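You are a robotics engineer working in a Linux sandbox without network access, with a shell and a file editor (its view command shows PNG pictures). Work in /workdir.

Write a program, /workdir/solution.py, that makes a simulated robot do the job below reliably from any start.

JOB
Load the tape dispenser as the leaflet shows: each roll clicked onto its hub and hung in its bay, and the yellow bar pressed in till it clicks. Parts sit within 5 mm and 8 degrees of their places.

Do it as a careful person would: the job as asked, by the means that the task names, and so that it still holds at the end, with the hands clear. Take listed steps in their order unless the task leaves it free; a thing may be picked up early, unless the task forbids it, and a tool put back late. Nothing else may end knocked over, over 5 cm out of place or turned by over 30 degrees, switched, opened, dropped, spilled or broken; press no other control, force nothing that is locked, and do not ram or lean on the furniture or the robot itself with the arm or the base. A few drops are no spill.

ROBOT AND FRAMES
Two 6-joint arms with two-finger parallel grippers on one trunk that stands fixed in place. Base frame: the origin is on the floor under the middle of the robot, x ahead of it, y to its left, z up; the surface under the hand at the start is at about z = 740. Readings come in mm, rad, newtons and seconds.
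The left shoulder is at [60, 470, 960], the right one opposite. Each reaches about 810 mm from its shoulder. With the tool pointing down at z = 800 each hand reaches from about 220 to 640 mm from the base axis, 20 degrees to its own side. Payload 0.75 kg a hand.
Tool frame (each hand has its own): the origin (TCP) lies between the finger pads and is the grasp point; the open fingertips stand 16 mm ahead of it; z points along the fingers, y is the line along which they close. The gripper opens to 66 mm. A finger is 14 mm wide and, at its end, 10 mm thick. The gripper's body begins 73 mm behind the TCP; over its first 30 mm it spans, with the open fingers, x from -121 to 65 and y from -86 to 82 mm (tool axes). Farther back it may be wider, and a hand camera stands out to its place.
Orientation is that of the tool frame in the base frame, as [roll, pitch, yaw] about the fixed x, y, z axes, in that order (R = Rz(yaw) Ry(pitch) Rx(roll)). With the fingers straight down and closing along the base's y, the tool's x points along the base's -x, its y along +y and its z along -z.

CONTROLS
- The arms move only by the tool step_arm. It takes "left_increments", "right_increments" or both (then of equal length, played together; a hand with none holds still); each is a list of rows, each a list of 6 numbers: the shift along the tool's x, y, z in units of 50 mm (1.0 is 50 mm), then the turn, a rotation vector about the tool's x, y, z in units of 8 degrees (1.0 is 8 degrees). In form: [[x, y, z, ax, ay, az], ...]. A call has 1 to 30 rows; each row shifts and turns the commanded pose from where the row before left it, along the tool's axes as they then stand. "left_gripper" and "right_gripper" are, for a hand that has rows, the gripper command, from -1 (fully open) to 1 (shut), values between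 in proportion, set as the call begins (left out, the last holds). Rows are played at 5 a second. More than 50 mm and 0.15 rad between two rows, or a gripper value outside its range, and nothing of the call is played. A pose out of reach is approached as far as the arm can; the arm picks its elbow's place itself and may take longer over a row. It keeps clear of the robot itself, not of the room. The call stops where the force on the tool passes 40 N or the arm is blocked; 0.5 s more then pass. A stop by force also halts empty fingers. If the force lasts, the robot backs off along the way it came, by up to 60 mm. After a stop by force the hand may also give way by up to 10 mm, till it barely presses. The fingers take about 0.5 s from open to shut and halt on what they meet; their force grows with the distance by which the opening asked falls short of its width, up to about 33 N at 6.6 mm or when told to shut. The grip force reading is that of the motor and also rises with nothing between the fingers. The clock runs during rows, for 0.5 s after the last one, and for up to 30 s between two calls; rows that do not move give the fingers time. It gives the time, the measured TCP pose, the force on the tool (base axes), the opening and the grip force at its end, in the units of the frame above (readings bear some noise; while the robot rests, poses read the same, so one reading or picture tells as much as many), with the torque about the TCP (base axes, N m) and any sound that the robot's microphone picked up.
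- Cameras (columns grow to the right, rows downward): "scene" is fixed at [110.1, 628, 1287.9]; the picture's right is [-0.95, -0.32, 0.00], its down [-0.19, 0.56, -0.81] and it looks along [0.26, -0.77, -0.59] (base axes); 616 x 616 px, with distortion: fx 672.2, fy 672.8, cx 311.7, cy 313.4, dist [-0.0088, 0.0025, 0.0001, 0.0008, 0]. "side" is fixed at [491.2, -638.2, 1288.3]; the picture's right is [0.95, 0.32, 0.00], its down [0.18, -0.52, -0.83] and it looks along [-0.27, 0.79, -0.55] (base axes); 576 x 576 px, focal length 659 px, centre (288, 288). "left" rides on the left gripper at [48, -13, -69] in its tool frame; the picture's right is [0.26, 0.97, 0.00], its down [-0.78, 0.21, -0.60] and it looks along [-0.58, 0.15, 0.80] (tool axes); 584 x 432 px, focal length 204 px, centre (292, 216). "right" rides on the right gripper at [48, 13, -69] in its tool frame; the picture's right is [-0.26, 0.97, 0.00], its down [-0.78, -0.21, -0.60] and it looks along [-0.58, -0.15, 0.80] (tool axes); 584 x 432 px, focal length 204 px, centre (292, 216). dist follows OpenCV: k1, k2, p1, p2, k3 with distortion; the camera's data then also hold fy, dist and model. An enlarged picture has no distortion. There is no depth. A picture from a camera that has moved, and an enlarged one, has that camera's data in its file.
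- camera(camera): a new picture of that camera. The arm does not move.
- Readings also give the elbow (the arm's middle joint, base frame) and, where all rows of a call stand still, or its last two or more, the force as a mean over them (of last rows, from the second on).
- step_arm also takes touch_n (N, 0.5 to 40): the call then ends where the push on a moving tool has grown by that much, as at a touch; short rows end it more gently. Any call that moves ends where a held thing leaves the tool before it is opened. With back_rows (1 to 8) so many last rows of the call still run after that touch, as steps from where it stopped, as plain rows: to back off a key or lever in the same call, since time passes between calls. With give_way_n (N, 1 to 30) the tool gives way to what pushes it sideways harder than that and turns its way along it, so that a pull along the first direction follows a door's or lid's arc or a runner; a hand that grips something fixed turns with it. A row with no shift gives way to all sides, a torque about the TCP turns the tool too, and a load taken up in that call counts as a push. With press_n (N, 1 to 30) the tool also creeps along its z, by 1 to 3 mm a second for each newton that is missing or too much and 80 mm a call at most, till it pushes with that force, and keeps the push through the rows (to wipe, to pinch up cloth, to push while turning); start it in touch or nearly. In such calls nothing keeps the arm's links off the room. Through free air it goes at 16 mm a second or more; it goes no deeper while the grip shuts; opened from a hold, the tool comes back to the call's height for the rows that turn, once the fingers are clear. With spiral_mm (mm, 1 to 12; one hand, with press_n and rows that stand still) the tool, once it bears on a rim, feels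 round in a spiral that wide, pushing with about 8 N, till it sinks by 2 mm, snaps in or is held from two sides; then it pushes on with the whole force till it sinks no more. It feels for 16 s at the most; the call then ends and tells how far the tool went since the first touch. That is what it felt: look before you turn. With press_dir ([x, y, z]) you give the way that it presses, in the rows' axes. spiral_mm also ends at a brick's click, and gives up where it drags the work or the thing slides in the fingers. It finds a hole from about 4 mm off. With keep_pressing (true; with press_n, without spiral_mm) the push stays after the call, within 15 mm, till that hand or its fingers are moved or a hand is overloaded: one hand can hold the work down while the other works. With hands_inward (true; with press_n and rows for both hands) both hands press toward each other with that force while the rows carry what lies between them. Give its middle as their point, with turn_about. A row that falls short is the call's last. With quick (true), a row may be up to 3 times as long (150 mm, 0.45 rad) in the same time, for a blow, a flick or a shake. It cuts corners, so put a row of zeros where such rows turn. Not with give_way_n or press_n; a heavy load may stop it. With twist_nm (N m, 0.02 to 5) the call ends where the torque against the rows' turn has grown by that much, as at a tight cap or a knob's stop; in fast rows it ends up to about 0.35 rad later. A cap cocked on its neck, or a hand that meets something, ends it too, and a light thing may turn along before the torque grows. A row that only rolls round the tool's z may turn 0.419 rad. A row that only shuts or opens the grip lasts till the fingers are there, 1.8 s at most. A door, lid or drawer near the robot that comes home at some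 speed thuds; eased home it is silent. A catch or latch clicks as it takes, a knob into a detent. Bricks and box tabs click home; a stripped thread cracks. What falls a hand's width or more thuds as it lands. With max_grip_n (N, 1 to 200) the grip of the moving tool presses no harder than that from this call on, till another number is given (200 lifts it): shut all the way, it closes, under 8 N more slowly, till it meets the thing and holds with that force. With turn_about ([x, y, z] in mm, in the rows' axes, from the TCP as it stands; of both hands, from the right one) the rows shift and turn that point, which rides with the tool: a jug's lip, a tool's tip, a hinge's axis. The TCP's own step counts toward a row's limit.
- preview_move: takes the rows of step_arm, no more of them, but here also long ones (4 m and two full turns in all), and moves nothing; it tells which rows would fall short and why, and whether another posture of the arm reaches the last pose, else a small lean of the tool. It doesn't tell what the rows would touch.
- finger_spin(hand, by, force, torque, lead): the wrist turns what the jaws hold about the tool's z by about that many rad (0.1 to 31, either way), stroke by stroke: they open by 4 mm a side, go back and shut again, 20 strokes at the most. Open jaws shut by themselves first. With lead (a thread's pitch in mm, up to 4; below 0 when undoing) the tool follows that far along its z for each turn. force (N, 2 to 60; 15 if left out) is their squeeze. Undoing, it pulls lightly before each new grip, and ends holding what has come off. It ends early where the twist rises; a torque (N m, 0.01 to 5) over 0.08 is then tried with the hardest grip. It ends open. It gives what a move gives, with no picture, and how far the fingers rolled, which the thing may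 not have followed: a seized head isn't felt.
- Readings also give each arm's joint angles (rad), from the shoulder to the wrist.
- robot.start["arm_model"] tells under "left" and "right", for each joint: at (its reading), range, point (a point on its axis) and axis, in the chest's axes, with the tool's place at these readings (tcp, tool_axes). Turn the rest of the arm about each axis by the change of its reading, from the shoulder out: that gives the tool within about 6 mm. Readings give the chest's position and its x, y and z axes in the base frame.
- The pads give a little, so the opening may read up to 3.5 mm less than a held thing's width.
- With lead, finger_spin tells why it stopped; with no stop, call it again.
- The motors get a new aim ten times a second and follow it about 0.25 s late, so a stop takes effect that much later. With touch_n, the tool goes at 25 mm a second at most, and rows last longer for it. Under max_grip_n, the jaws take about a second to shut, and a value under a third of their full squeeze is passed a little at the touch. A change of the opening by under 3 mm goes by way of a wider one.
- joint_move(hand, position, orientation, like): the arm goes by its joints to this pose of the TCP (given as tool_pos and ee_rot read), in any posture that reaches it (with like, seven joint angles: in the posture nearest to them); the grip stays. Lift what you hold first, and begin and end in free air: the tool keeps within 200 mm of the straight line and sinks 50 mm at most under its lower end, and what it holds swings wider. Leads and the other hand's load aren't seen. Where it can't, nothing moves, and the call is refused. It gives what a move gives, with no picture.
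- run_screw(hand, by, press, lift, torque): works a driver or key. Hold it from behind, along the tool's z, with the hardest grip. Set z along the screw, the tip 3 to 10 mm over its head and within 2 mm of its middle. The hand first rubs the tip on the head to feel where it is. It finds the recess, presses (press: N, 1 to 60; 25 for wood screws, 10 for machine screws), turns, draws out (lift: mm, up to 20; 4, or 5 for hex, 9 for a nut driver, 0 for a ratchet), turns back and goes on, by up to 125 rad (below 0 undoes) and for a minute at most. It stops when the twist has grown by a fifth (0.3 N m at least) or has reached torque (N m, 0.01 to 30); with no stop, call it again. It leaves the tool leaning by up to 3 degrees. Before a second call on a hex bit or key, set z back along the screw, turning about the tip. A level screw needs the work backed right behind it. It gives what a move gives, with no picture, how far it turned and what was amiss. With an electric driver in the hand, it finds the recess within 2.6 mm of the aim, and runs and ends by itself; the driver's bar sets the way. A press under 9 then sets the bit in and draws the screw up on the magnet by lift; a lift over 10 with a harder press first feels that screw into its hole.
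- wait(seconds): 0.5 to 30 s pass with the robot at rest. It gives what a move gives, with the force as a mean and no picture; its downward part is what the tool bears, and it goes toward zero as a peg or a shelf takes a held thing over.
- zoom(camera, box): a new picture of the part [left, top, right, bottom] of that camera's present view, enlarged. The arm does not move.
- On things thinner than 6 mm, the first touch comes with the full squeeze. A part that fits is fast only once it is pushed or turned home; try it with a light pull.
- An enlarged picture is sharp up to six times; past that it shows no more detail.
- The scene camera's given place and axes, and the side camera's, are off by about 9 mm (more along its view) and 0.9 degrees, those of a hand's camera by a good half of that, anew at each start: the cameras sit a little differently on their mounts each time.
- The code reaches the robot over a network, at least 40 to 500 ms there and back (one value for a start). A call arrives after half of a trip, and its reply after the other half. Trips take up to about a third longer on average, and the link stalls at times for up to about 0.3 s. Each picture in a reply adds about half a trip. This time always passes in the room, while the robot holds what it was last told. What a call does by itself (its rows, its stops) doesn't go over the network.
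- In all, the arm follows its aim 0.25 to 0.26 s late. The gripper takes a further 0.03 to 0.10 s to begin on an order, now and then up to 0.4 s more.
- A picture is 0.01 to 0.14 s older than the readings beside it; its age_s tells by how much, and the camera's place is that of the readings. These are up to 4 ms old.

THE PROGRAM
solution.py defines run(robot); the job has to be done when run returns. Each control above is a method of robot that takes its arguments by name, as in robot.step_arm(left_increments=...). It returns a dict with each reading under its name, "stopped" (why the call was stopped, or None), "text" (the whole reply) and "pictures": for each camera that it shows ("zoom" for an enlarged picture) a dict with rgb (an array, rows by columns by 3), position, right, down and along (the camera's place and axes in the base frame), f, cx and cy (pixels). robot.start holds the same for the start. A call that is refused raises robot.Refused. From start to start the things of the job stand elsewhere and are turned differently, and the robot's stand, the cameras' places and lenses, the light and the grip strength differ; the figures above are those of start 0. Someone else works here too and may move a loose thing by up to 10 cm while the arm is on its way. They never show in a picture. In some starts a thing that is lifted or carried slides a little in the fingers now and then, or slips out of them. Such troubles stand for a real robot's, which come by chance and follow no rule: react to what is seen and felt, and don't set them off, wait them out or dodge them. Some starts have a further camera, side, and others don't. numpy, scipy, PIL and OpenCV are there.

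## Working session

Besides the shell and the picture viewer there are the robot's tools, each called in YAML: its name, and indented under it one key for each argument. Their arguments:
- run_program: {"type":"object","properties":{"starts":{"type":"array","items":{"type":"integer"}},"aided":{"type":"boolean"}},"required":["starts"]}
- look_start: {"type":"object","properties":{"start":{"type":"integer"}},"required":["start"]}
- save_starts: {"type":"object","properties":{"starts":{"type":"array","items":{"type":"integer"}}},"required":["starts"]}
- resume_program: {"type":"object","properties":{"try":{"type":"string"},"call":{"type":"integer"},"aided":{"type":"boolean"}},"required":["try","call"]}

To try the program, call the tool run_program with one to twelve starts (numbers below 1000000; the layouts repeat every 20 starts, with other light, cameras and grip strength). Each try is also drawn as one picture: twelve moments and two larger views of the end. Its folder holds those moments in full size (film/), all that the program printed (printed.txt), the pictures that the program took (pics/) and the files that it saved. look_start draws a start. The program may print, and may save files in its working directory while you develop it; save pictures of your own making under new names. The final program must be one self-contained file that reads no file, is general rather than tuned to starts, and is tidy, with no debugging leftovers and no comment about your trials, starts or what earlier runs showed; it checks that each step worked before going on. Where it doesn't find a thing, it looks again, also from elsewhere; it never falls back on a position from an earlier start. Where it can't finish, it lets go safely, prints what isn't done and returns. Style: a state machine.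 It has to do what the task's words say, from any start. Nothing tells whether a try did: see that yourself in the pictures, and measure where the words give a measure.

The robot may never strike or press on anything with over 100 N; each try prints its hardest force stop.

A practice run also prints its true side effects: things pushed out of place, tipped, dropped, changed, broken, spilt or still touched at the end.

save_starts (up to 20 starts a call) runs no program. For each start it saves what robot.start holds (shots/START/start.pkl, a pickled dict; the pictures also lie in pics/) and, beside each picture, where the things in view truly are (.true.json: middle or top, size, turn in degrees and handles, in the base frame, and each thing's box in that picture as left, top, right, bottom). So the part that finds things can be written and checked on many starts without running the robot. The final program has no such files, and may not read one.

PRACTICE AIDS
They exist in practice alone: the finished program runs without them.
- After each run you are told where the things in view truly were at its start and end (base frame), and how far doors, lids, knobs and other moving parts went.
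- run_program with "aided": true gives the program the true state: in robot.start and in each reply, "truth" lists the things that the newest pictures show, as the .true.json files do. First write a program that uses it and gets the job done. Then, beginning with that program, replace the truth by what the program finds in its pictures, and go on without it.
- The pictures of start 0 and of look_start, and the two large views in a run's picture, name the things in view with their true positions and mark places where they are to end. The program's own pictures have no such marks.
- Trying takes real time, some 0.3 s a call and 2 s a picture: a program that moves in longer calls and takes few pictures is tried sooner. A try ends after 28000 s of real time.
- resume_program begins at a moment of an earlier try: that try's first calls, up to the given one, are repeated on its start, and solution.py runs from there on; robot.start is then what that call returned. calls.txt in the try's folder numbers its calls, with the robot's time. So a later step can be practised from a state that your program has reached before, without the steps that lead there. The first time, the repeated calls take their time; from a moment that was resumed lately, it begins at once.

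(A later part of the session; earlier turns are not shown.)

```bash
cd /workdir && cat dev/dbg.py && cat src/80_job.py
```

```text
# ======== development hooks ========
import pickle, time, traceback, base64, zlib, io, os
np.set_printoptions(precision=1, suppress=True, linewidth=200)
LOG = []; OUT = open('log.txt', 'w'); D6 = np.array([1, 1, 1, 57.3, 57.3, 57.3])
def say(*a, loud=False):
    print(PROXY.n, *a, file=OUT, flush=True)
    if loud: print(PROXY.n, *a)
class Proxy:
    def __init__(s): s.n = 0; s.truth = {}; s.pic = None
    def bind(s, robot): s.robot = robot; s.start = robot.start; s.Refused = robot.Refused
    def __getattr__(s, name):
        f = getattr(s.robot, name)
        def call(**kw):
            s.n += 1
            try: r = f(**kw)
            except s.Refused as e: s.n -= 1; say('  ! refused', name, e); raise
            for t in r.get('truth') or []: s.truth[t['name']] = t
            if r.get('pictures'): s.pic = list(r['pictures'].values())[0]
            extra = [l for l in r['text'].split('\n') if not l.startswith(('time', 'left', 'right', 'chest', 'truth', 'stops so far')) and name not in ('camera', 'zoom')]
            if r['stopped'] or extra: say('  !', name, r['stopped'], extra)
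            LOG.append(('call', s.n, name, kw, {k: v for k, v in r.items() if k not in ('pictures', 'truth')}))
            return r
        return call
PROXY = Proxy()
def wrap(cls, name):
    def deco(f):
        old = getattr(cls, name)
        setattr(cls, name, lambda self, *a, **k: f(old, self, *a, **k))
    return deco
CUR = {}
def paint(view, shape, Z, bl, col):
    if CUR.get('view') is not view:
        CUR['view'] = view; CUR['im'] = np.clip(view.rgb[..., ::-1], 0, 255).astype(np.uint8).copy()
    for u in Outline(view, shape, Z, bl, 500).pixels: cv2.circle(CUR['im'], tuple(np.round(u * 16).astype(int)), 8, col, -1, cv2.LINE_AA, 4)
    os.makedirs('ov', exist_ok=True); cv2.imwrite('ov/%03d.jpg' % PROXY.n, CUR['im'], [1, 92])
_best = best_fit
def best_fit(view, shape, expected, cov, bl):
    f = _best(view, shape, expected, cov, bl); CUR['fit'] = (f, expected, cov, bl)
    if not f.sure or CUR.get('detect'): say('    fit e%.2f c%.2f sh%.2f' % (getattr(f, 'edge', 0), getattr(f, 'colour', 0), f.share))
    if CUR.get('detect'): paint(view, shape, f.pose, bl, (0, 255, 0) if f.sure else (255, 0, 255))
    return f
@wrap(Eyes, 'track')
def _(old, s, arm, view, thing):
    CUR['fit'] = None; ok = old(s, arm, view, thing)
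    if CUR['fit'] is None: say('  track', arm.side[0], thing.name, 'no fit'); return ok
    f, ex, cov, bl = CUR['fit']
    say('  track', arm.side[0], thing.name, ok, 'e%.2f c%.2f sh%.2f' % (getattr(f, 'edge', 0), getattr(f, 'colour', 0), f.share), to_twist(inv(ex) @ f.pose) * D6, 'sd', np.sqrt(np.diag(f.covariance)) * D6 if hasattr(f, 'covariance') else '')
    paint(view, thing.shape, f.pose, bl, (0, 255, 255) if ok else (255, 0, 255))
    LOG.append(('fit', PROXY.n, arm.side, thing.name, ex, cov, f.pose, ok, [a.opening for a in s.arms], bool(thing.holder), [Z for _, Z in bl], [t.name for t in s.things if t is not thing and t.pose is not None], view.gains))
    return ok
@wrap(Eyes, 'detect')
def _(old, s, arm, view, thing, *a, **k):
    CUR['detect'] = 1; ok = old(s, arm, view, thing, *a, **k); CUR['detect'] = 0
    say('  detect', arm.side[0], thing.name, ok, where(s.world, thing) if ok else '')
    return ok
def where(w, t): T = w.pose(t); return '%s %s' % (carry(T, t.shape.middle), np.degrees(to_angles(T)))
@wrap(Eyes, 'examine')
def _(old, s, arm, thing):
    CUR['detect'] = 1; ok = old(s, arm, thing); CUR['detect'] = 0
    say('  examine', arm.side[0], thing.name, ok, where(s.world, thing) if ok else ''); return ok
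@wrap(Motion, 'step')
def _(old, s, arm, goal, *a, **k):
    p0 = s.world.tool(arm)[:3, 3]
    try: return old(s, arm, goal, *a, **k)
    finally: say('    step', arm.side[0], goal[:3, 3] - p0, 'miss', arm.gap(goal, s.world.tool(arm)) * D6, 'F', arm.force, arm.opening)
@wrap(Motion, 'play')
def _(old, s, arm, *a, **k):
    try: return old(s, arm, *a, **k)
    finally:
        if CUR.get('press'): say('    press', s.world.tool(arm)[:3, 3], 'F', arm.force)
@wrap(Motion, 'press')
def _(old, s, *a, **k):
    CUR['press'] = 1
    try: return old(s, *a, **k)
    finally: CUR['press'] = 0
@wrap(Motion, 'drag')
def _(old, s, *a, **k):
    CUR['press'] = 1
    try: return old(s, *a, **k)
    finally: CUR['press'] = 0
@wrap(Motion, 'travel')
def _(old, s, arm, goal, *a, **k):
    n = PROXY.n; r = old(s, arm, goal, *a, **k)
    say('   travel', arm.side[0], PROXY.n - n, 'calls', np.round(goal, 2).tolist(), 'miss', (arm.q - goal) * 1e3, 'tool', s.world.tool(arm)[:3, 3]); return r
@wrap(Motion, 'grip')
def _(old, s, arm, opening, *a, **k):
    r = old(s, arm, opening, *a, **k); say('   grip', arm.side[0], round(opening, 1), '->', arm.opening); return r
class Pk(pickle.Pickler):
    def persistent_id(s, o):
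        if o is PROXY: return 'robot'
        if isinstance(o, type) and o.__name__ in ('Job', 'Arm', 'Thing', 'World', 'Eyes', 'Room', 'Motion', 'Planner', 'Bay', 'Shape', 'View', 'Fit', 'Bar', 'Dispenser', 'Roll', 'Reel', 'Way', 'Hub'): return o.__name__
class Upk(pickle.Unpickler):
    def persistent_load(s, k): return PROXY if k == 'robot' else globals()[k]
def _view_state(v): return {k: x for k, x in v.__dict__.items() if k in ('f', 'centre', 'size', 'gains')}
View.__getstate__ = _view_state
def checkpoint(job):
    b = io.BytesIO(); Pk(b).dump((PROXY.n, job)); os.makedirs('ck', exist_ok=True)
    open('ck/%03d_%s.pkl' % (PROXY.n, job.state), 'wb').write(zlib.compress(b.getvalue()))
NAMES = {'dispenser': 'tape dispenser', 'white roll': 'double-sided tape roll', 'kraft roll': 'kraft tape roll', 'narrow hub': 'narrow hub', 'wide hub': 'wide hub', 'bar': 'tape rest bar', 'white reel': 'narrow hub', 'kraft reel': 'wide hub'}
def report(job):
    for t in job.things:
        tr = PROXY.truth.get(NAMES.get(t.name))
        if t.pose is not None and t.name in NAMES:
            T = job.world.pose(t); say('  is', t.name, t.holder and t.holder.side, carry(T, t.shape.middle), np.degrees(to_angles(T)), 'truth', tr and (tr['centre'], tr.get('yaw'), tr.get('tilt')))
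def hook_state(name):
    @wrap(Job, name)
    def _(old, s):
        if name == 'review':
            try: return old(s)
            except Setback as e: say('SETBACK', name, e); raise
        checkpoint(s); t = time.process_time(); say('STATE', name, loud=LOUD)
        try: return old(s)
        except Exception as e: say('SETBACK', name, e); raise
        finally: say('  cpu %.0f' % (time.process_time() - t), getattr(s, 'note', '') or ''); s.note = None; report(s)
RESUME = None; LOUD = False
def patch(job): pass
@wrap(Eyes, 'calibrate')
def _(old, s, arm, view):
    ok = old(s, arm, view); f = CUR['fit'][0]
    say('  fingers', arm.side[0], ok, 'e%.2f c%.2f' % (getattr(f, 'edge', 0), getattr(f, 'colour', 0)), s.world.state[s.world.at[arm]][24:] * D6); return ok
_optimise = optimise
def optimise(*a, **k):
    r = _optimise(*a, **k); c = r[1] if isinstance(r[1], tuple) else (r[1],)
    say('   plan %.2f %s %s' % (r[0], ''.join(x.side[0] if hasattr(x, 'side') else 'w%d ' % x.width if hasattr(x, 'width') else '' if getattr(x, 'ndim', 0) else str(round(x)) for x in c), np.round(r[2], 2).tolist())); return r
def run(robot):
    PROXY.bind(robot)
    for name in STATES:
        if hasattr(Job, name): hook_state(name)
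    try:
        if RESUME:
            PROXY.n, job = Upk(io.BytesIO(zlib.decompress(base64.b64decode(RESUME)))).load()
        else: job = Job(PROXY)
        patch(job); job.run()
    except Exception: say(traceback.format_exc(), loud=True)
    finally: pickle.dump(LOG, open('log.pkl', 'wb'))
STATES = 'begin recover give_up survey examine review pick make_room put_down set_bar press_bar set_roll press_roll hand_over hang_reel finish set_hub rethink'.split()
class Stop(Exception): pass
def upgrade(job):
    for t in job.things + [job.eyes.fingers]: t.riders = getattr(t, 'riders', [])
    job.motion.popped = getattr(job.motion, 'popped', False)
def stop_at(*names):
    for name in names:
        setattr(Job, name, lambda s: say('STOP'))
# ---------------------------------------------------------------- the job

# Points to look at in turn, measured from the dispenser.
LOOKOUTS = ((10, -50), (30, 50), (90, -90), (90, 90), (-50, -150), (-50, 150), (60, -190), (60, 190),
            (-80, -20), (-80, 20))
MOST_STEPS, MOST_SETBACKS, MOST_FUMBLES, MOST_SLIDES = 160, 24, 3, 3


class Job:
    """The state machine. Each state is a method that returns the name of the next state.

    begin, survey (with rethink and examine) find the parts. review then chooses each step from what has been
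    seen, heard and felt: pick (after make_room, if need be), hand_over, put_down, set_bar, press_bar, set_hub,
    set_roll, press_roll, hang_reel, and at last finish. A setback in any state leads to recover and a new survey,
    and too many of them to give_up.
    """

    def __init__(self, robot):
        self.robot = robot
        self.arms = [Arm(side, robot.start) for side in ('left', 'right')]
        self.dispenser = Dispenser()
        self.bar = Bar(self.dispenser)
        self.bays = [Bay('white', 'narrow', 49, 24, (WHITE, BLUE), self.dispenser, -36.5, 1),
                     Bay('kraft', 'wide', 51, 36, (KRAFT, RED), self.dispenser, 30.5, -1)]
        self.things = [self.dispenser, self.bar]
        self.things += [thing for bay in self.bays for thing in (bay.stand, bay.hub, bay.roll, bay.reel)]
        fingers = Thing('fingers', None, [], FLIPS)
        self.world = World(self.arms, self.things + [fingers])
        self.room = Room(self.world, self.arms, self.things)
        self.eyes = Eyes(robot, self.world, self.room, fingers)
        self.motion = Motion(robot, self.world, self.room, self.arms)
        self.parked = {arm: arm.solve(move(340, 400 * arm.outward, 1080) @ DOWN)[0] for arm in self.arms}
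        self.planner = Planner(self.world, self.room, self.arms, self.parked)
        self.state, self.steps, self.setbacks, self.fumbles = 'begin', 0, 0, 0
        self.unseen, self.doubtful, self.looks, self.inspected = self.parts(), [], 0, False
        self.bay, self.part, self.attempt = None, None, None
        self.home, self.bar_clicked, self.bar_presses, self.slides = set(), False, 0, 0

    def run(self):
        while self.state:
            self.steps += 1
            if self.steps > MOST_STEPS or self.setbacks > MOST_SETBACKS:
                self.state = 'give_up'
            self.take_stock()
            try:
                self.state = getattr(self, self.state)()
            except self.troubles() as trouble:
                print('Setback: %s.' % trouble)
                self.state, self.setbacks = 'recover', self.setbacks + 1

    def troubles(self):
        return Setback, self.robot.Refused, np.linalg.LinAlgError

    # ------------------------------------------------------------ how things stand

    def parts(self):
        return [self.dispenser] + [thing for bay in self.bays for thing in bay.parts] + [self.bar]

    def offset(self, thing, base, seat):
        """Where a thing's middle lies from its seat on another thing, in the seat's axes, and its tilt there."""
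        if thing.pose is None or thing.holder or base.pose is None:
            return np.full(3, math.inf), math.inf
        pose = inv(self.world.pose(base) @ seat) @ self.world.pose(thing)
        return carry(pose, thing.shape.middle) - thing.shape.middle, angle_between(pose[:3, 2], UP)

    def bar_height(self):
        """How far the bar, standing in its sockets, has yet to go down; infinite if it is elsewhere."""
        shift, tilt = self.offset(self.bar, self.dispenser, self.bar.seat())
        return shift[2] if norm(shift[:2]) < 6 and tilt < 0.12 and -5 < shift[2] < PEG_LENGTH - 1 else math.inf

    def roll_height(self, bay):
        """How far the roll, sitting on its hub, has yet to go down; infinite if it is elsewhere."""
        shift, tilt = self.offset(bay.roll, bay.hub, move(z=FLANGE_HIGH))
        return shift[2] if norm(shift[:2]) < 7 and tilt < 0.25 and -4 < shift[2] < bay.roll.width + 3 else math.inf

    def is_on_stand(self, bay):
        shift, tilt = self.offset(bay.parts[0], bay.stand, move(z=AXLE_END))
        return norm(shift[:2]) < 25 and abs(shift[2]) < 7 and tilt < 0.12

    def find_stands(self):
        """A stand is under its hub as first seen, and for as long as the hub is upright at that height."""
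        for bay in self.bays:
            if bay.hub.pose is not None and (bay.stand.pose is None or self.is_on_stand(bay)):
                self.world.put(bay.stand, move(*self.world.pose(bay.hub)[:2, 3], TABLE), 3 * np.array(RESTING))
        if all(bay.stand.pose is not None for bay in self.bays):
            self.room.mark_out([bay.stand for bay in self.bays])

    def join(self, bay):
        self.world.put(bay.reel, self.world.pose(bay.hub), RESTING if self.is_on_stand(bay) else GRASPED)
        bay.regroup()

    def take_stock(self):
        """Note which parts are home. Such a part counts as home until it pops out or is seen well off its seat."""
        if self.motion.popped:
            self.motion.popped, self.bar_clicked, self.bar_presses = False, False, 0
            self.home.discard(self.bar)
        for part in [self.bar] + [bay.reel for bay in self.bays]:
            shift, tilt = self.offset(part, self.dispenser, part.seat())
            if part in self.home:
                is_home = norm(shift) < 13 and tilt < 0.2
            elif part is self.bar:
                is_home = self.bar_height() < 3 and (self.bar_clicked or self.bar_presses > 2)
            else:
                is_home = abs(shift[0]) < 4.5 and norm(shift) < 7 and tilt < 0.12
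            if is_home:
                self.home.add(part)
                self.world.put(part, self.world.pose(self.dispenser) @ part.seat(), GRASPED)
            else:
                self.home.discard(part)
        self.dispenser.riders = [thing for thing in self.things
                                 if thing in self.home or thing is self.bar and self.bar_height() < math.inf]

    def can_place(self, arm):
        if arm.way is not self.part.ways[0]:
            return False
        worth = self.planner.best_place(arm, self.part)[0]
        if worth > 0.25:
            return True
        other = max(self.planner.best_holds(self.planner.other(arm), self.part))[0]
        return worth > min(0.4 * other, other)

    # ------------------------------------------------------------ small steps

    def park(self, arm):
        if not self.planner.is_parked(arm):
            self.motion.travel(arm, self.parked[arm])

    def see(self, arm, *things):
        for thing in self.eyes.look(arm, things):
            raise Setback('the %s is not where it was' % thing.name)

    def glance(self, arm, gap, thing, pose):
        """Where the hand or its load hides a thing from a pose, look at the thing from beside that pose."""
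        def merit(place):
            reach = self.planner.rate(arm, gap, place, UP, 0)[0]
< truncated lines 280-377 >
...):
        """Set the load on a free patch of the table, the right way up if the grip allows it, and let go."""
        if arm.load is None:
            return
        part, room, planner = arm.load, self.room, self.planner
        gap, hold = planner.checker(arm, arm.opening + 13, touching=[part]), inv(self.world.in_hand(part))
        rests = [part.shape.laid(turn(0, angle)) for angle in degrees(0, 180, 90, 270)]

        def lying(k, x, y, yaw, spin):
            return move(x, y, TABLE + 1) @ turn(2, yaw) @ rests[k] @ turn(2, spin * part.round)

        def merit(k, *how):
            pose = lying(k, *how)
            worth = min(planner.rate(arm, gap, pose @ hold)[0], room.leeway(part, carry(pose, part.shape.hull)) / 40)
            return worth * (1, 0.8, 0.4, 0.4)[k] / (1 + abs(how[1]) / 600) if worth > 0 else worth
        patch = [(room.front + 65, room.back - 65), (room.right + 130, room.left - 55)]
        _, k, how = optimise(merit, range(4), patch + [AROUND, AROUND])
        goal = lying(k, *how) @ hold
        self.park(planner.other(arm))
        self.motion.travel(arm, planner.entry(arm, gap, goal))
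        arm.way_out = UP, self.world.tool(arm)[2, 3]
        for height in np.linspace(STAND_OFF, 0, 8)[1:]:
            if self.motion.step(arm, shifted(goal, UP, height)) > 5 and arm.is_propped():
                break
        self.release(arm)

    # ------------------------------------------------------------ states that look and decide

    def begin(self):
        for arm in self.arms:
            arm.calibrated = self.eyes.calibrate(arm, self.eyes.view(arm, self.robot.start['pictures'][arm.side]))
        return 'survey'

    def survey(self):
        """Look from high above, each time from another place, until every part has been seen."""
        if self.looks == 2 * len(LOOKOUTS):
            return 'give_up'
        middle = World.MIDDLE if self.dispenser.pose is None else self.world.pose(self.dispenser)
        count, self.looks = self.looks + self.fumbles, self.looks + 1
        arm = self.arms[(1 + count + count // len(LOOKOUTS)) % 2]
        arm = arm if arm.load is None else self.planner.other(arm)
        self.park(self.planner.other(arm))
        self.motion.travel(arm, self.planner.viewpoint(arm, middle[:3, 3] + (*LOOKOUTS[count % len(LOOKOUTS)], 0), 420))
        view = self.eyes.snap(arm)
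        arm.calibrated = arm.calibrated or self.eyes.calibrate(arm, view)
        for thing in self.parts():
            if thing.holder is None and self.spot(arm, view, thing):
                self.unseen, arm.placed = [other for other in self.unseen if other is not thing], True
                self.find_stands()
        if self.unseen or not all(each.placed for each in self.arms):
            return 'rethink' if self.looks % 5 == 0 else 'survey'
        return 'examine' if self.doubtful else 'review'

    def rethink(self):
        """A lost reel may have come apart: look by turns for the reel and for its hub and roll."""
        bay = self.bay
        if bay and self.part is bay.reel and set(bay.parts) & set(self.unseen):
            old = bay.parts
            bay.regroup()
            self.unseen, self.doubtful = ([thing for thing in things if thing not in old] + bay.parts
                                          for things in (self.unseen, self.doubtful))
        return 'survey'

    def spot(self, arm, view, thing):
        """Look for a thing where it was, and then everywhere. True if it was seen."""
        in_sight = thing.pose is not None and self.eyes.showing(arm, thing) > 2 * ENOUGH_SHOWING
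        if in_sight and not self.eyes.look(arm, [thing]):
            return True
        if thing not in self.unseen:
            return False
        if thing.tumbles and self.looks > 3 and thing not in self.doubtful:
            self.doubtful.append(thing)
        return self.eyes.detect(arm, view, thing, thing in self.doubtful)

    def examine(self):
        """A part that may have fallen or been upset gets a look from close by, from the nearer arm first."""
        part = self.doubtful[0]
        middle = carry(self.world.pose(part), part.shape.middle)
        if part not in self.dispenser.riders:
            for arm in sorted(self.arms, key=lambda each: norm(middle - each.shoulder)):
                self.park(self.planner.other(arm))
                self.motion.travel(arm, self.planner.viewpoint(arm, middle, 270))
                if self.eyes.examine(arm, part):
                    self.eyes.look(arm, [part.base])
                    break
            else:
                part.pose, self.unseen = None, [part]
                return 'survey'
        self.doubtful.remove(part)
        return 'examine' if self.doubtful else 'review'

    def review(self):
        """Choose the next step from where the parts have been seen, in the leaflet's order."""
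        self.looks, arm = 0, next((arm for arm in self.arms if arm.load), None)
        if arm:
            if self.fumbles >= MOST_FUMBLES:
                return 'put_down'
            self.see(arm, self.part)
            return self.part.placing if self.can_place(arm) else 'hand_over'
        self.bay = bay = next((bay for bay in self.bays if bay.reel not in self.home), None)
        for each in self.bays:
            if each.hub in each.parts and not self.is_on_stand(each):
                if self.roll_height(each) < 2.5:
                    self.join(each)
                elif self.fumbles < MOST_FUMBLES or each is bay and self.bar in self.home:
                    self.part = each.hub
                    return 'pick'
        if self.bar not in self.home:
            self.part = self.bar
            return 'press_bar' if self.bar_height() < math.inf and self.bar_presses < 4 else 'pick'
        if bay is None:
            return 'finish'
        self.part = bay.parts[-1]
        return 'press_roll' if self.roll_height(bay) < math.inf else 'pick'

    def recover(self):
        """After a setback, keep only what is firmly held, back out, and look at everything anew."""
        self.planner.failures += [] if self.attempt is None else [self.attempt]
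        self.attempt = None
        for arm in self.arms:
            if arm.has_lost_load():
                if arm.load.holder is arm:
                    arm.load.pose = arm.load.holder = None
                arm.load = None
        self.unseen = [thing for thing in self.parts() if thing.holder is None]
        self.doubtful = [thing for thing in self.unseen if thing is self.part or thing in self.doubtful]
        for arm in sorted(self.arms, key=lambda each: each.asked):
            if arm.load is None:
                self.motion.grip(arm, arm.asked or min(arm.opening + 13, WIDE_OPEN))
        for arm in self.arms:
            try:
                self.leave(arm)
            finally:
                arm.way_out = None
        self.fumbles += 1
        return 'survey'

    def finish(self):
        if not self.inspected:
            self.unseen, self.part, self.inspected = self.parts(), None, True
            return 'survey'
        for arm in self.arms:
            self.park(arm)
        print('The dispenser is loaded.')

    def give_up(self):
        """Lay down what is held, lift the hands clear and say what is left."""
        for arm in self.arms:
            for action in (self.leave, self.lay_down, self.lay_down, self.leave, self.park):
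                try:
                    action(arm)
                except self.troubles() as trouble:
                    print('Setback: %s.' % trouble)
        left = [] if self.bar in self.home else ['the bar is not known to be pressed in']
        left += ['the %s is not hung' % bay.roll.name for bay in self.bays if bay.reel not in self.home]
        print('Not done: %s.' % '; '.join(left or ['the last check']))

    # ------------------------------------------------------------ states that handle any part

    def pick(self):
        part = self.part
        worth, arm, *grip = self.planner.best_grip(part)
        if worth < CRAMPED and not self.dispenser.riders and self.slides < MOST_SLIDES:
            self.slides += 1
            self.dispenser.slide = self.planner.best_slide(self.dispenser, part, max(worth + 0.1, 0))
            if self.dispenser.slide:
                return 'make_room'
        self.park(self.planner.other(arm))
        self.grasp(arm, self.planner.checker(arm, grip[0].width + SPARE, touching=[part]), part, *grip)
        self.lift(arm)
        return 'review'

    def make_room(self):
        """Slide the dispenser a little by its post, away from a bar that no hand can get at."""
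        world, dispenser = self.world, self.dispenser
        _, arm, *grip = self.planner.best_grip(dispenser)
        self.park(self.planner.other(arm))
        self.grasp(arm, self.planner.checker(arm, grip[0].width + SPARE, touching=[dispenser]), dispenser, *grip)
        start, arm.load = aligned(world.pose(dispenser), 2, UP), None
        start[2, 3] = TABLE
        world.put(dispenser, start, SHIFTED)
        shift = self.motion.drag(arm, start[:3, 1] * dispenser.slide)
        dispenser.slid += shift @ start[:3, 1]
        world.put(dispenser, move(*shift[:2]) @ start, SHIFTED)
        self.motion.grip(arm, arm.opening + 13)
        self.leave(arm)
        self.see(arm, dispenser)
        return 'review'

    def hand_over(self):
        """The other hand takes the part in the way that lets it be placed."""
        planner, part, way, giver = self.planner, self.part, self.part.ways[0], self.part.holder
        taker, held = planner.other(giver), inv(self.world.in_hand(part))
        holds = sorted(planner.best_holds(taker, part), reverse=True)
        giving = planner.checker(giver, giver.opening, carry(inv(held), part.shape.hull), [part])
        taking = planner.checker(taker, way.width + SPARE, touching=[part])

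        def poses(hold, x, y, z, heading, rise, roll, where):
            take = from_angles((x, y, z), (roll, -rise, heading * taker.outward)) @ turn(1, -math.pi / 2)
            offered = take @ inv(way.grip(*hold[1:], where))
            return offered @ held, take, (offered @ way.at(where))[:3, 2]

        def merit(hold, *how):
            give, take, back = poses(hold, *how)
            worth, q = planner.rate(giver, giving, give, -give[:3, 2], 50)
            balls = self.room.arm_balls(giver, give, giver.q if q is None else q, giver.opening)
            other = planner.rate(taker, lambda *at: taking(*at, balls), take, back)[0]
            if min(worth, other) <= 0:
                return min(worth, other) + 0.1 * (worth + other) - 0.2
            return min(worth, other) + 0.1 * (worth + other - give[2, 2] + 1) + (1080 - how[2]) / 2000
        space = [(self.room.front + 80, self.room.back - 80), (-250, 250), (900, 1080)]
        worth, hold, how = optimise(merit, [hold for hold in holds if hold[0] > holds[0][0] - 0.2],
                                    space + [(1.2, 3.0), (0, 1.0), AROUND, AROUND], 28)
        if worth <= 0:
            return 'put_down'
        give = poses(hold, *how)[0]
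        self.park(taker)
        self.motion.travel(giver, planner.entry(giver, giving, give, UP, 0))
        self.see(giver, part)
        balls = self.room.arm_balls(giver, self.world.tool(giver), giver.q, giver.opening)
        self.grasp(taker, lambda *at: taking(*at, balls), part, way, hold[1], (hold[2], how[-1]))
        taker.way_out, giver.way_out = None, (-give[:3, 2], 50 - self.world.tool(giver)[:3, 3] @ give[:3, 2])
        self.release(giver)
        self.leave(giver)
        return 'review'

    def put_down(self):
        """Where a hold is of no use, lay the part down and start afresh."""
        self.lay_down(self.part.holder)
        return 'recover'

    # ------------------------------------------------------------ states that fit the bar

    def set_bar(self):
        self.bar_clicked, self.bar_presses = False, 0
        arm, goal = self.bring((38, 20))
        clicks = self.motion.clicks
        self.motion.lower(arm, shifted(goal(), UP, 1), PEG_LENGTH - 1)
        self.bar_clicked = self.motion.clicks > clicks or self.motion.press(arm, 24, 8)
        if not self.bar_clicked:
            self.see(arm, self.dispenser)
        self.release(arm)
        self.leave(arm)
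        self.see(arm, self.dispenser, self.bar)
        return 'review'

    def press_bar(self):
        """Press on the bar's middle, and if that gives no click, over each peg."""
        along = (0, -PEG_X, PEG_X)[self.bar_presses % 3]

        def goal(flip, lean, around):
            return self.world.pose(self.bar) @ move(along, 0, BAR_HEIGHT + 2) @ turn(2, around) @ pinch(lean, flip)
        self.bar_clicked = self.push(self.bar, 2.0, goal, 30)
        self.bar_presses += 1
        return 'review'

    # ------------------------------------------------------------ states that fit a roll

    def set_hub(self):
        """Put a fallen hub back, with its axle in the hole of its stand."""
        arm, goal = self.bring((38,))
        self.motion.lower(arm, goal(), FLANGE_LOW - 1)
        self.release(arm)
        self.leave(arm)
        self.see(arm, self.part)
        return 'review'

    def set_roll(self):
        """Lower the roll over its hub as far as the fingers allow, and let it slide on."""
        bay, roll = self.bay, self.bay.roll
        arm, goal = self.bring((38,))
        depth = FLANGE_HIGH + roll.width - (inv(self.world.pose(bay.hub)) @ goal() @ self.world.in_hand(roll))[2, 3]
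        bay.clicks, bay.presses = self.motion.clicks, 0
        self.motion.lower(arm, goal(), depth)
        self.see(arm, bay.hub)
        self.release(arm)
        self.world.put(roll, self.world.pose(bay.hub) @ move(z=FLANGE_HIGH + 4), (1, 1, 5, 0.03, 0.03, 0.03))
        self.leave(arm)
        self.see(arm, bay.hub, roll)
        return 'review'

    def press_roll(self):
        """Both fingertips press on the roll, as near to the hub's axis as the opening allows."""
        bay = self.bay

        def goal(flip, lean, around):
            return aligned(self.world.pose(bay.roll), 2, UP) @ turn(2, around) @ bay.roll.thumbs(lean, flip)
        if self.motion.clicks == bay.clicks:
            self.push(bay.roll, WIDE_OPEN, goal, 30)
        bay.presses += 1
        if self.roll_height(bay) < 2.5 and (self.motion.clicks > bay.clicks or bay.presses > 2):
            self.join(bay)
        bay.clicks = self.motion.clicks
        return 'review'

    def hang_reel(self):
        reel = self.part
        depth = WALL_TOP - SEAT_Z + reel.radius - 2
        arm, goal = self.bring((depth + 12,))
        self.motion.lower(arm, goal(), depth)
        self.motion.press(arm, 6, 5)
        if self.world.tool(arm)[2, 3] < goal()[2, 3] - 4.5:
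            raise Setback('the %s finds no support in its bay' % reel.name)
        self.release(arm)
        self.leave(arm)
        self.see(arm, self.dispenser, reel)
        return 'review'
```

```bash
cd /workdir && cat src/10_geometry.py src/20_shapes.py
```

```text
"""Load the tape dispenser: press the bar in, click each roll onto its hub and hang it in its bay.

The hand cameras fit known shapes to their pictures. A Kalman filter turns these fits into the
places of the parts and the errors of the arms, and a state machine (class Job) does the work.
Lengths are in mm and angles in rad. A pose is a 4 x 4 matrix; a twist is a shift and a rotation vector.
"""
import copy
import functools
import itertools
import math

import cv2
import numpy as np
from scipy.spatial.distance import cdist

TABLE = 740.0
UP = np.array([0.0, 0.0, 1.0])
DOWN = np.diag([-1.0, 1.0, -1.0, 1.0])
RANDOM = np.random.default_rng(0)


# ---------------------------------------------------------------- poses

def move(x=0.0, y=0.0, z=0.0):
    pose = np.eye(4)
    pose[:3, 3] = x, y, z
    return pose


def turn(axis, angle):
    i, j = (axis + 1) % 3, (axis + 2) % 3
    pose = np.eye(4)
    pose[i, i] = pose[j, j] = math.cos(angle)
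    pose[j, i] = math.sin(angle)
    pose[i, j] = -pose[j, i]
    return pose


def inv(pose):
    back = np.eye(4)
    back[:3, :3] = pose[:3, :3].T
    back[:3, 3] = -pose[:3, 3] @ pose[:3, :3]
    return back


def carry(pose, points):
    return np.asarray(points, float) @ pose[:3, :3].T + pose[:3, 3]


def from_twist(twist):
    pose = move(*twist[:3])
    pose[:3, :3] = cv2.Rodrigues(np.array(twist[3:], float))[0]
    return pose


def to_twist(pose):
    spin = np.array([pose[2, 1] - pose[1, 2], pose[0, 2] - pose[2, 0], pose[1, 0] - pose[0, 1]]) / 2
    sine = math.sqrt(spin @ spin)
    angle = math.atan2(sine, (pose[0, 0] + pose[1, 1] + pose[2, 2] - 1) / 2)
    return np.concatenate([pose[:3, 3], spin * (angle / sine if sine > 1e-12 else 1.0)])


def from_angles(position, angles):
    return move(*position) @ turn(2, angles[2]) @ turn(1, angles[1]) @ turn(0, angles[0])


def to_angles(pose):
    return [math.atan2(pose[2, 1], pose[2, 2]), math.atan2(-pose[2, 0], math.hypot(pose[0, 0], pose[1, 0])),
            math.atan2(pose[1, 0], pose[0, 0])]


def norm(vectors):
    return np.sqrt(np.square(vectors).sum(-1))


def angle_between(a, b):
    return math.atan2(norm(np.cross(a, b)), np.dot(a, b))


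def aligned(pose, axis, direction):
    """The pose, turned about its origin by the least that lays one of its axes along a direction."""
    spin = np.cross(pose[:3, axis], direction)
    spin *= angle_between(pose[:3, axis], direction) / max(norm(spin), 1e-12)
    return pose @ from_twist([0, 0, 0, *(spin @ pose[:3, :3])])


def shifted(pose, direction, distance):
    return move(*(np.asarray(direction) * distance)) @ pose


def about(point, rotation):
    return move(*point) @ rotation @ inv(move(*point))


def degrees(*angles):
    return [math.radians(angle) for angle in angles]


# ---------------------------------------------------------------- shapes

# Colours as (log red/green, log blue/green, log brightness) relative to the mat: mean and spread.
SLATE = (0.10, 0.19, -0.45), (0.07, 0.09, 0.7)
BLUE = (-0.27, 0.66, -0.1), (0.25, 0.22, 0.8)
RED = (1.2, 0.02, -0.3), (0.4, 0.15, 0.8)
WHITE = (0.2, 0.14, 0.7), (0.08, 0.08, 0.42)
KRAFT = (0.43, -0.25, 0.0), (0.1, 0.13, 0.7)
YELLOW = (0.37, -0.8, -0.1), (0.13, 0.42, 0.8)
WOOD = (0.52, -0.26, 0.1), (0.12, 0.12, 0.75)
BLACK = (0.19, 0.12, -1.3), (0.12, 0.12, 0.75)

# The dispenser: its post with the sockets for the bar's pegs, and its walls with the seats for the axles.
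POST_TOP, POST_Y, PEG_X, PEG_LENGTH = 63.5, -64.0, 40.0, 10.0
WALL_TOP, SEAT_Y, SEAT_Z = 90.0, 18.0, 72.0
BAR_HEIGHT, BAR_WIDTH = 26.0, 18.0
# A hub on its stand: the height of its axle's end over the table, and of its flange's faces over that end.
AXLE_END, FLANGE_LOW, FLANGE_HIGH = 25.0, 15.0, 16.0
# Radii of a roll's bore, of its cardboard core and of an axle; SOLID is the inner radius of a tube with no bore.
BORE, CORE, AXLE, SOLID = 38.0, 39.9, 6.0, -99.0
# The middle of a fingertip in the tool frame.
FINGERTIP, PAD_X = 16.0, 3.3


def loft(rings, caps=True):
    """Corners and faces of the solid that joins a row of rings, each running counter-clockwise."""
    n, count = len(rings[0]), len(rings)
    faces = [[r * n + i, r * n + (i + 1) % n, (r + 1) * n + (i + 1) % n, (r + 1) * n + i]
             for r in range(count - 1) for i in range(n)]
    if caps:
        faces += [list(range(n))[::-1], list(range((count - 1) * n, count * n))]
    return [corner for ring in rings for corner in ring], faces


def circle(r, z, count=48):
    return [(r * math.cos(a), r * math.sin(a), z) for a in np.arange(count) * 2 * math.pi / count]


def lathe(profile, caps=True):
    return loft([circle(r, z) for r, z in profile], caps)


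def rectangle(x0, x1, y0, y1, z):
    return [(x0, y0, z), (x1, y0, z), (x1, y1, z), (x0, y1, z)]


def rounded_box(x, y, z0, z1, r):
    def ring(inset, z):
        return [(sx * (x - r) + (r - inset) * math.cos(a + k * math.pi / 2),
                 sy * (y - r) + (r - inset) * math.sin(a + k * math.pi / 2), z)
                for k, (sx, sy) in enumerate([(1, 1), (-1, 1), (-1, -1), (1, -1)]) for a in degrees(0, 30, 60, 90)]
    arc = [(0.98 * r * (1 - math.sin(a)), r * (1 - math.cos(a))) for a in degrees(0, 22.5, 45, 67.5, 90)]
    return loft([ring(inset, z0 + rise) for inset, rise in arc] + [ring(inset, z1 - rise) for inset, rise in arc[::-1]])


def face_normal(ring):
    normal = np.cross(ring, np.roll(ring, -1, 0)).sum(0)
    return normal / (norm(normal) + 1e-12)


class Shape:
    """A mesh with the edges that a camera can see, and boxes and tubes that bound it.

    marks are outlines drawn on it. spots tell its sides apart: each is a colour, whether it is there, and points.
    """

    def __init__(self, solids, colours=(), marks=(), boxes=(), tubes=(), spots=()):
        self.colours, self.boxes, self.tubes, self.spots, self.aloft = tuple(colours), boxes, tubes, spots, False
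        corners, faces = [], []
        for solid_corners, solid_faces in solids:
            faces += [[i + len(corners) for i in face] for face in solid_faces]
            corners += solid_corners
        beside, triangles, normals = {}, [], []
        for face in faces:
            normal = face_normal([corners[i] for i in face])
            for pair in zip(face, face[1:] + face[:1]):
                beside.setdefault(tuple(sorted(pair)), []).append(normal)
            triangles += [(face[0], b, c) for b, c in zip(face[1:], face[2:])]
            normals += [normal] * (len(face) - 2)
        for mark in marks:
            normal = face_normal(mark)
            for i in range(len(mark)):
                beside[len(corners) + i, len(corners) + (i + 1) % len(mark)] = [normal]
            corners += mark
        self.corners, self.triangles, self.normals = np.array(corners, float), np.array(triangles), np.array(normals)
        self.edges = np.array(list(beside))
        self.sides = np.array([(pair[0], pair[-1]) for pair in beside.values()])
        self.sharp = np.array([len(pair) == 1 or pair[0] @ pair[1] < 0.9 for pair in beside.values()])
        self.middle = (self.corners.min(0) + self.corners.max(0)) / 2
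        self.radius = norm(self.corners - self.middle).max()
        grids = [itertools.product(*(np.linspace(a, b, 2 + int((b - a) / 20)) for a, b in zip(*box))) for box in boxes]
        rings = [circle(r, z, 6 + int(r / 3)) for _, r, *levels in tubes for z in levels]
        self.hull = np.array([point for points in grids + rings for point in points])

    def held(self):
        """The same shape up in the air, where it may be in any light and before any background."""
        twin = copy.copy(self)
        twin.colours = tuple((mean, (1.4 * spread[0], 1.4 * spread[1], 1.5)) for mean, spread in self.colours)
        twin.aloft = True
        return twin

    def lowest(self, pose):
        return carry(pose, self.corners)[:, 2].min()

    def laid(self, rotation):
        """The pose with this rotation in which the shape just touches z = 0 under its middle."""
        pose = rotation @ move(*-self.middle)
        return move(z=-self.lowest(pose)) @ pose

    def hides(self, pose, points):
        """Which of these points, in a camera's frame, lie behind the shape at this pose."""
        corners, normals = carry(pose, self.corners), self.normals @ pose[:3, :3].T
        offsets = (normals * corners[self.triangles[:, 0]]).sum(1)
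        front = offsets < 0
        a, b, c = corners[self.triangles[front].T]
        s0, s1, s2 = (points @ np.cross(u, v).T < 0 for u, v in ((a, b), (b, c), (c, a)))
        winding = (s0 & s1 & s2).astype(np.int8) - ~(s0 | s1 | s2)
        return (winding * (points @ normals[front].T - offsets[front] < -0.7)).sum(1) > 0

    def distance(self, points):
        """Signed distance of points, in the shape's frame, from its boxes and tubes."""
        gaps = [np.maximum(low - points, points - high) for low, high in np.array(self.boxes, float)]
        r, z = norm(points[:, :2]), points[:, 2]
        gaps += [np.stack([np.maximum(r0 - r, r - r1), np.maximum(z0 - z, z - z1)], 1) for r0, r1, z0, z1 in self.tubes]
        return np.min([norm(np.maximum(gap, 0)) + np.minimum(gap.max(1), 0) for gap in gaps], 0)


def dispenser_shape():
    """Origin under the base; the bar's post lies toward -y and the bays side by side along x."""
    half = [(50, 16), (22, WALL_TOP), (13.5, WALL_TOP), (6.6, 79), (6.6, 69), (3, 66)]
    wall = [(SEAT_Y + y, z) for y, z in half] + [(SEAT_Y - y, z) for y, z in half[::-1]]
    solids = [rounded_box(66, 80, 0, 16, 4.7), loft([rectangle(-58, 58, -75, -53, z) for z in (16, POST_TOP)])]
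    boxes = [((-66, -80, 0), (66, 80, 16)), ((-58, -75, 0), (58, -53, POST_TOP))]
    for x in (-55.75, -17.25, 5.25, 55.75):
        solids.append(loft([[(x + side, y, z) for y, z in wall] for side in (-4, 4)]))
    for y, z in ((23, WALL_TOP), (31, 75), (40, 55), (48, 33)):
        boxes.append(((-60, SEAT_Y - y, 0), (60, SEAT_Y + y, z)))
    sockets = [rectangle(x - 6.8, x + 6.8, POST_Y - 6.8, POST_Y + 6.8, POST_TOP) for x in (-PEG_X, PEG_X)]
    return Shape(solids, [SLATE], sockets, boxes)


def bar_shape():
    """Origin between the feet of the pegs, x along the bar."""
    pegs = [loft([rectangle(x - 5, x + 5, -5, 5, z) for z in (0, PEG_LENGTH)]) for x in (-PEG_X, PEG_X)]
    along = np.linspace(-30, 30, 5)
    plate = [(x, 0, BAR_HEIGHT) for x in along]
    paint = [(x, y, z) for x in along for y, z in ((-9, 18), (9, 18), (0, PEG_LENGTH))]
    paint += [(x, y, z) for x in (-PEG_X, PEG_X) for y, z in ((-5, 4), (5, 4), (0, 0))]
    return Shape([rounded_box(58, BAR_WIDTH / 2, PEG_LENGTH, BAR_HEIGHT, 2)] + pegs, [YELLOW],
                 [rectangle(-55.4, 55.4, -7, 7, BAR_HEIGHT)], [((-58, -9, 0), (58, 9, BAR_HEIGHT))],
                 spots=[(YELLOW, False, plate), (YELLOW, True, paint)])


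def roll_shape(radius, width, colour):
    ring = lathe([(BORE, 0), (radius, 0), (radius, width), (BORE, width), (BORE, 0)], caps=False)
    return Shape([ring], [colour], [circle(CORE, width), circle(CORE, 0)[::-1]], tubes=[(BORE, radius, 0, width)])


def hub_shape(width, colours, radius=None):
    """Origin at the axle's end on the flange side; with a radius, the hub bears its roll."""
    top = FLANGE_HIGH + width
    outside = [(42.5, FLANGE_LOW), (42.5, FLANGE_HIGH), (37.4, FLANGE_HIGH)]
    if radius:
        outside[2:] = [(radius, FLANGE_HIGH), (radius, top), (BORE, top), (BORE, top - 3)]
    profile = [(AXLE, 0), (AXLE, FLANGE_LOW), *outside, (37.4, top - 3), (34, top + 1), (31, top + 1), (31, top - 1),
               (AXLE, top - 1), (AXLE, top + 14.5), (AXLE - 0.5, top + 15.5), (AXLE - 1.5, top + 16)]
    tubes = [(SOLID, radius or 42.5, FLANGE_LOW, top + 1), (SOLID, AXLE, 0, top + 16)]
    if not radius:
        return Shape([lathe(profile)], colours, tubes=tubes)
    spots = [(colours[-1], True, circle(40.3, FLANGE_LOW, 12)), (colours[-1], False, circle(40.3, top, 12))]
    return Shape([lathe(profile)], colours, [circle(CORE, top)], tubes=tubes, spots=spots)


def stand_shape():
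    top = AXLE_END + FLANGE_LOW
    spool = lathe([(26, 0), (26, 5), (20, 5), (20, top), (7, top), (7, AXLE_END)])
    return Shape([spool], [WOOD], tubes=[(SOLID, 23, 0, top)])


def finger_pair(rings, opening):
    return [loft([[(x, side * (opening / 2 + y), z) for x, y, z in ring[::side]] for ring in rings])
            for side in (1, -1)]


def fingers_shape(opening):
    """The blades of the two fingers in the tool frame; only their outlines count."""
    rings = [[(-17.1, 4.1, -28), (17.7, 2.5, -28), (16.5, 21.6, -28), (-17.1, 18, -28)],
             rectangle(-1.8, 8.3, 0, 0.5, FINGERTIP)]
    shape = Shape(finger_pair(rings, opening), [BLACK])
    keep = shape.corners[shape.edges, 2].max(1) > 0
    shape.edges, shape.sides, shape.sharp = shape.edges[keep], shape.sides[keep], np.zeros(keep.sum(), bool)
    return shape


def hand_shape(opening):
    """A little more than the fingers and the gripper's body: all that may be in the way of a view."""
    rings = [rectangle(-26, 22, 8, 25, -75), rectangle(-30, 27, 6, 24, -56), rectangle(-31, 30, 4.5, 23, -44),
             rectangle(-26, 29, 3.2, 22, -34), rectangle(-20, 19, 2, 21, -26), rectangle(-3, 9.5, -0.8, 2, 17)]
    solids = finger_pair(rings, opening)
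    solids.append(loft([rectangle(-33, 33, -77, 77, z) for z in (-135, -73)]))
    solids.append(loft([rectangle(-115, -30, -25, 25, z) for z in (-140, -88)]))
    return Shape(solids)
```

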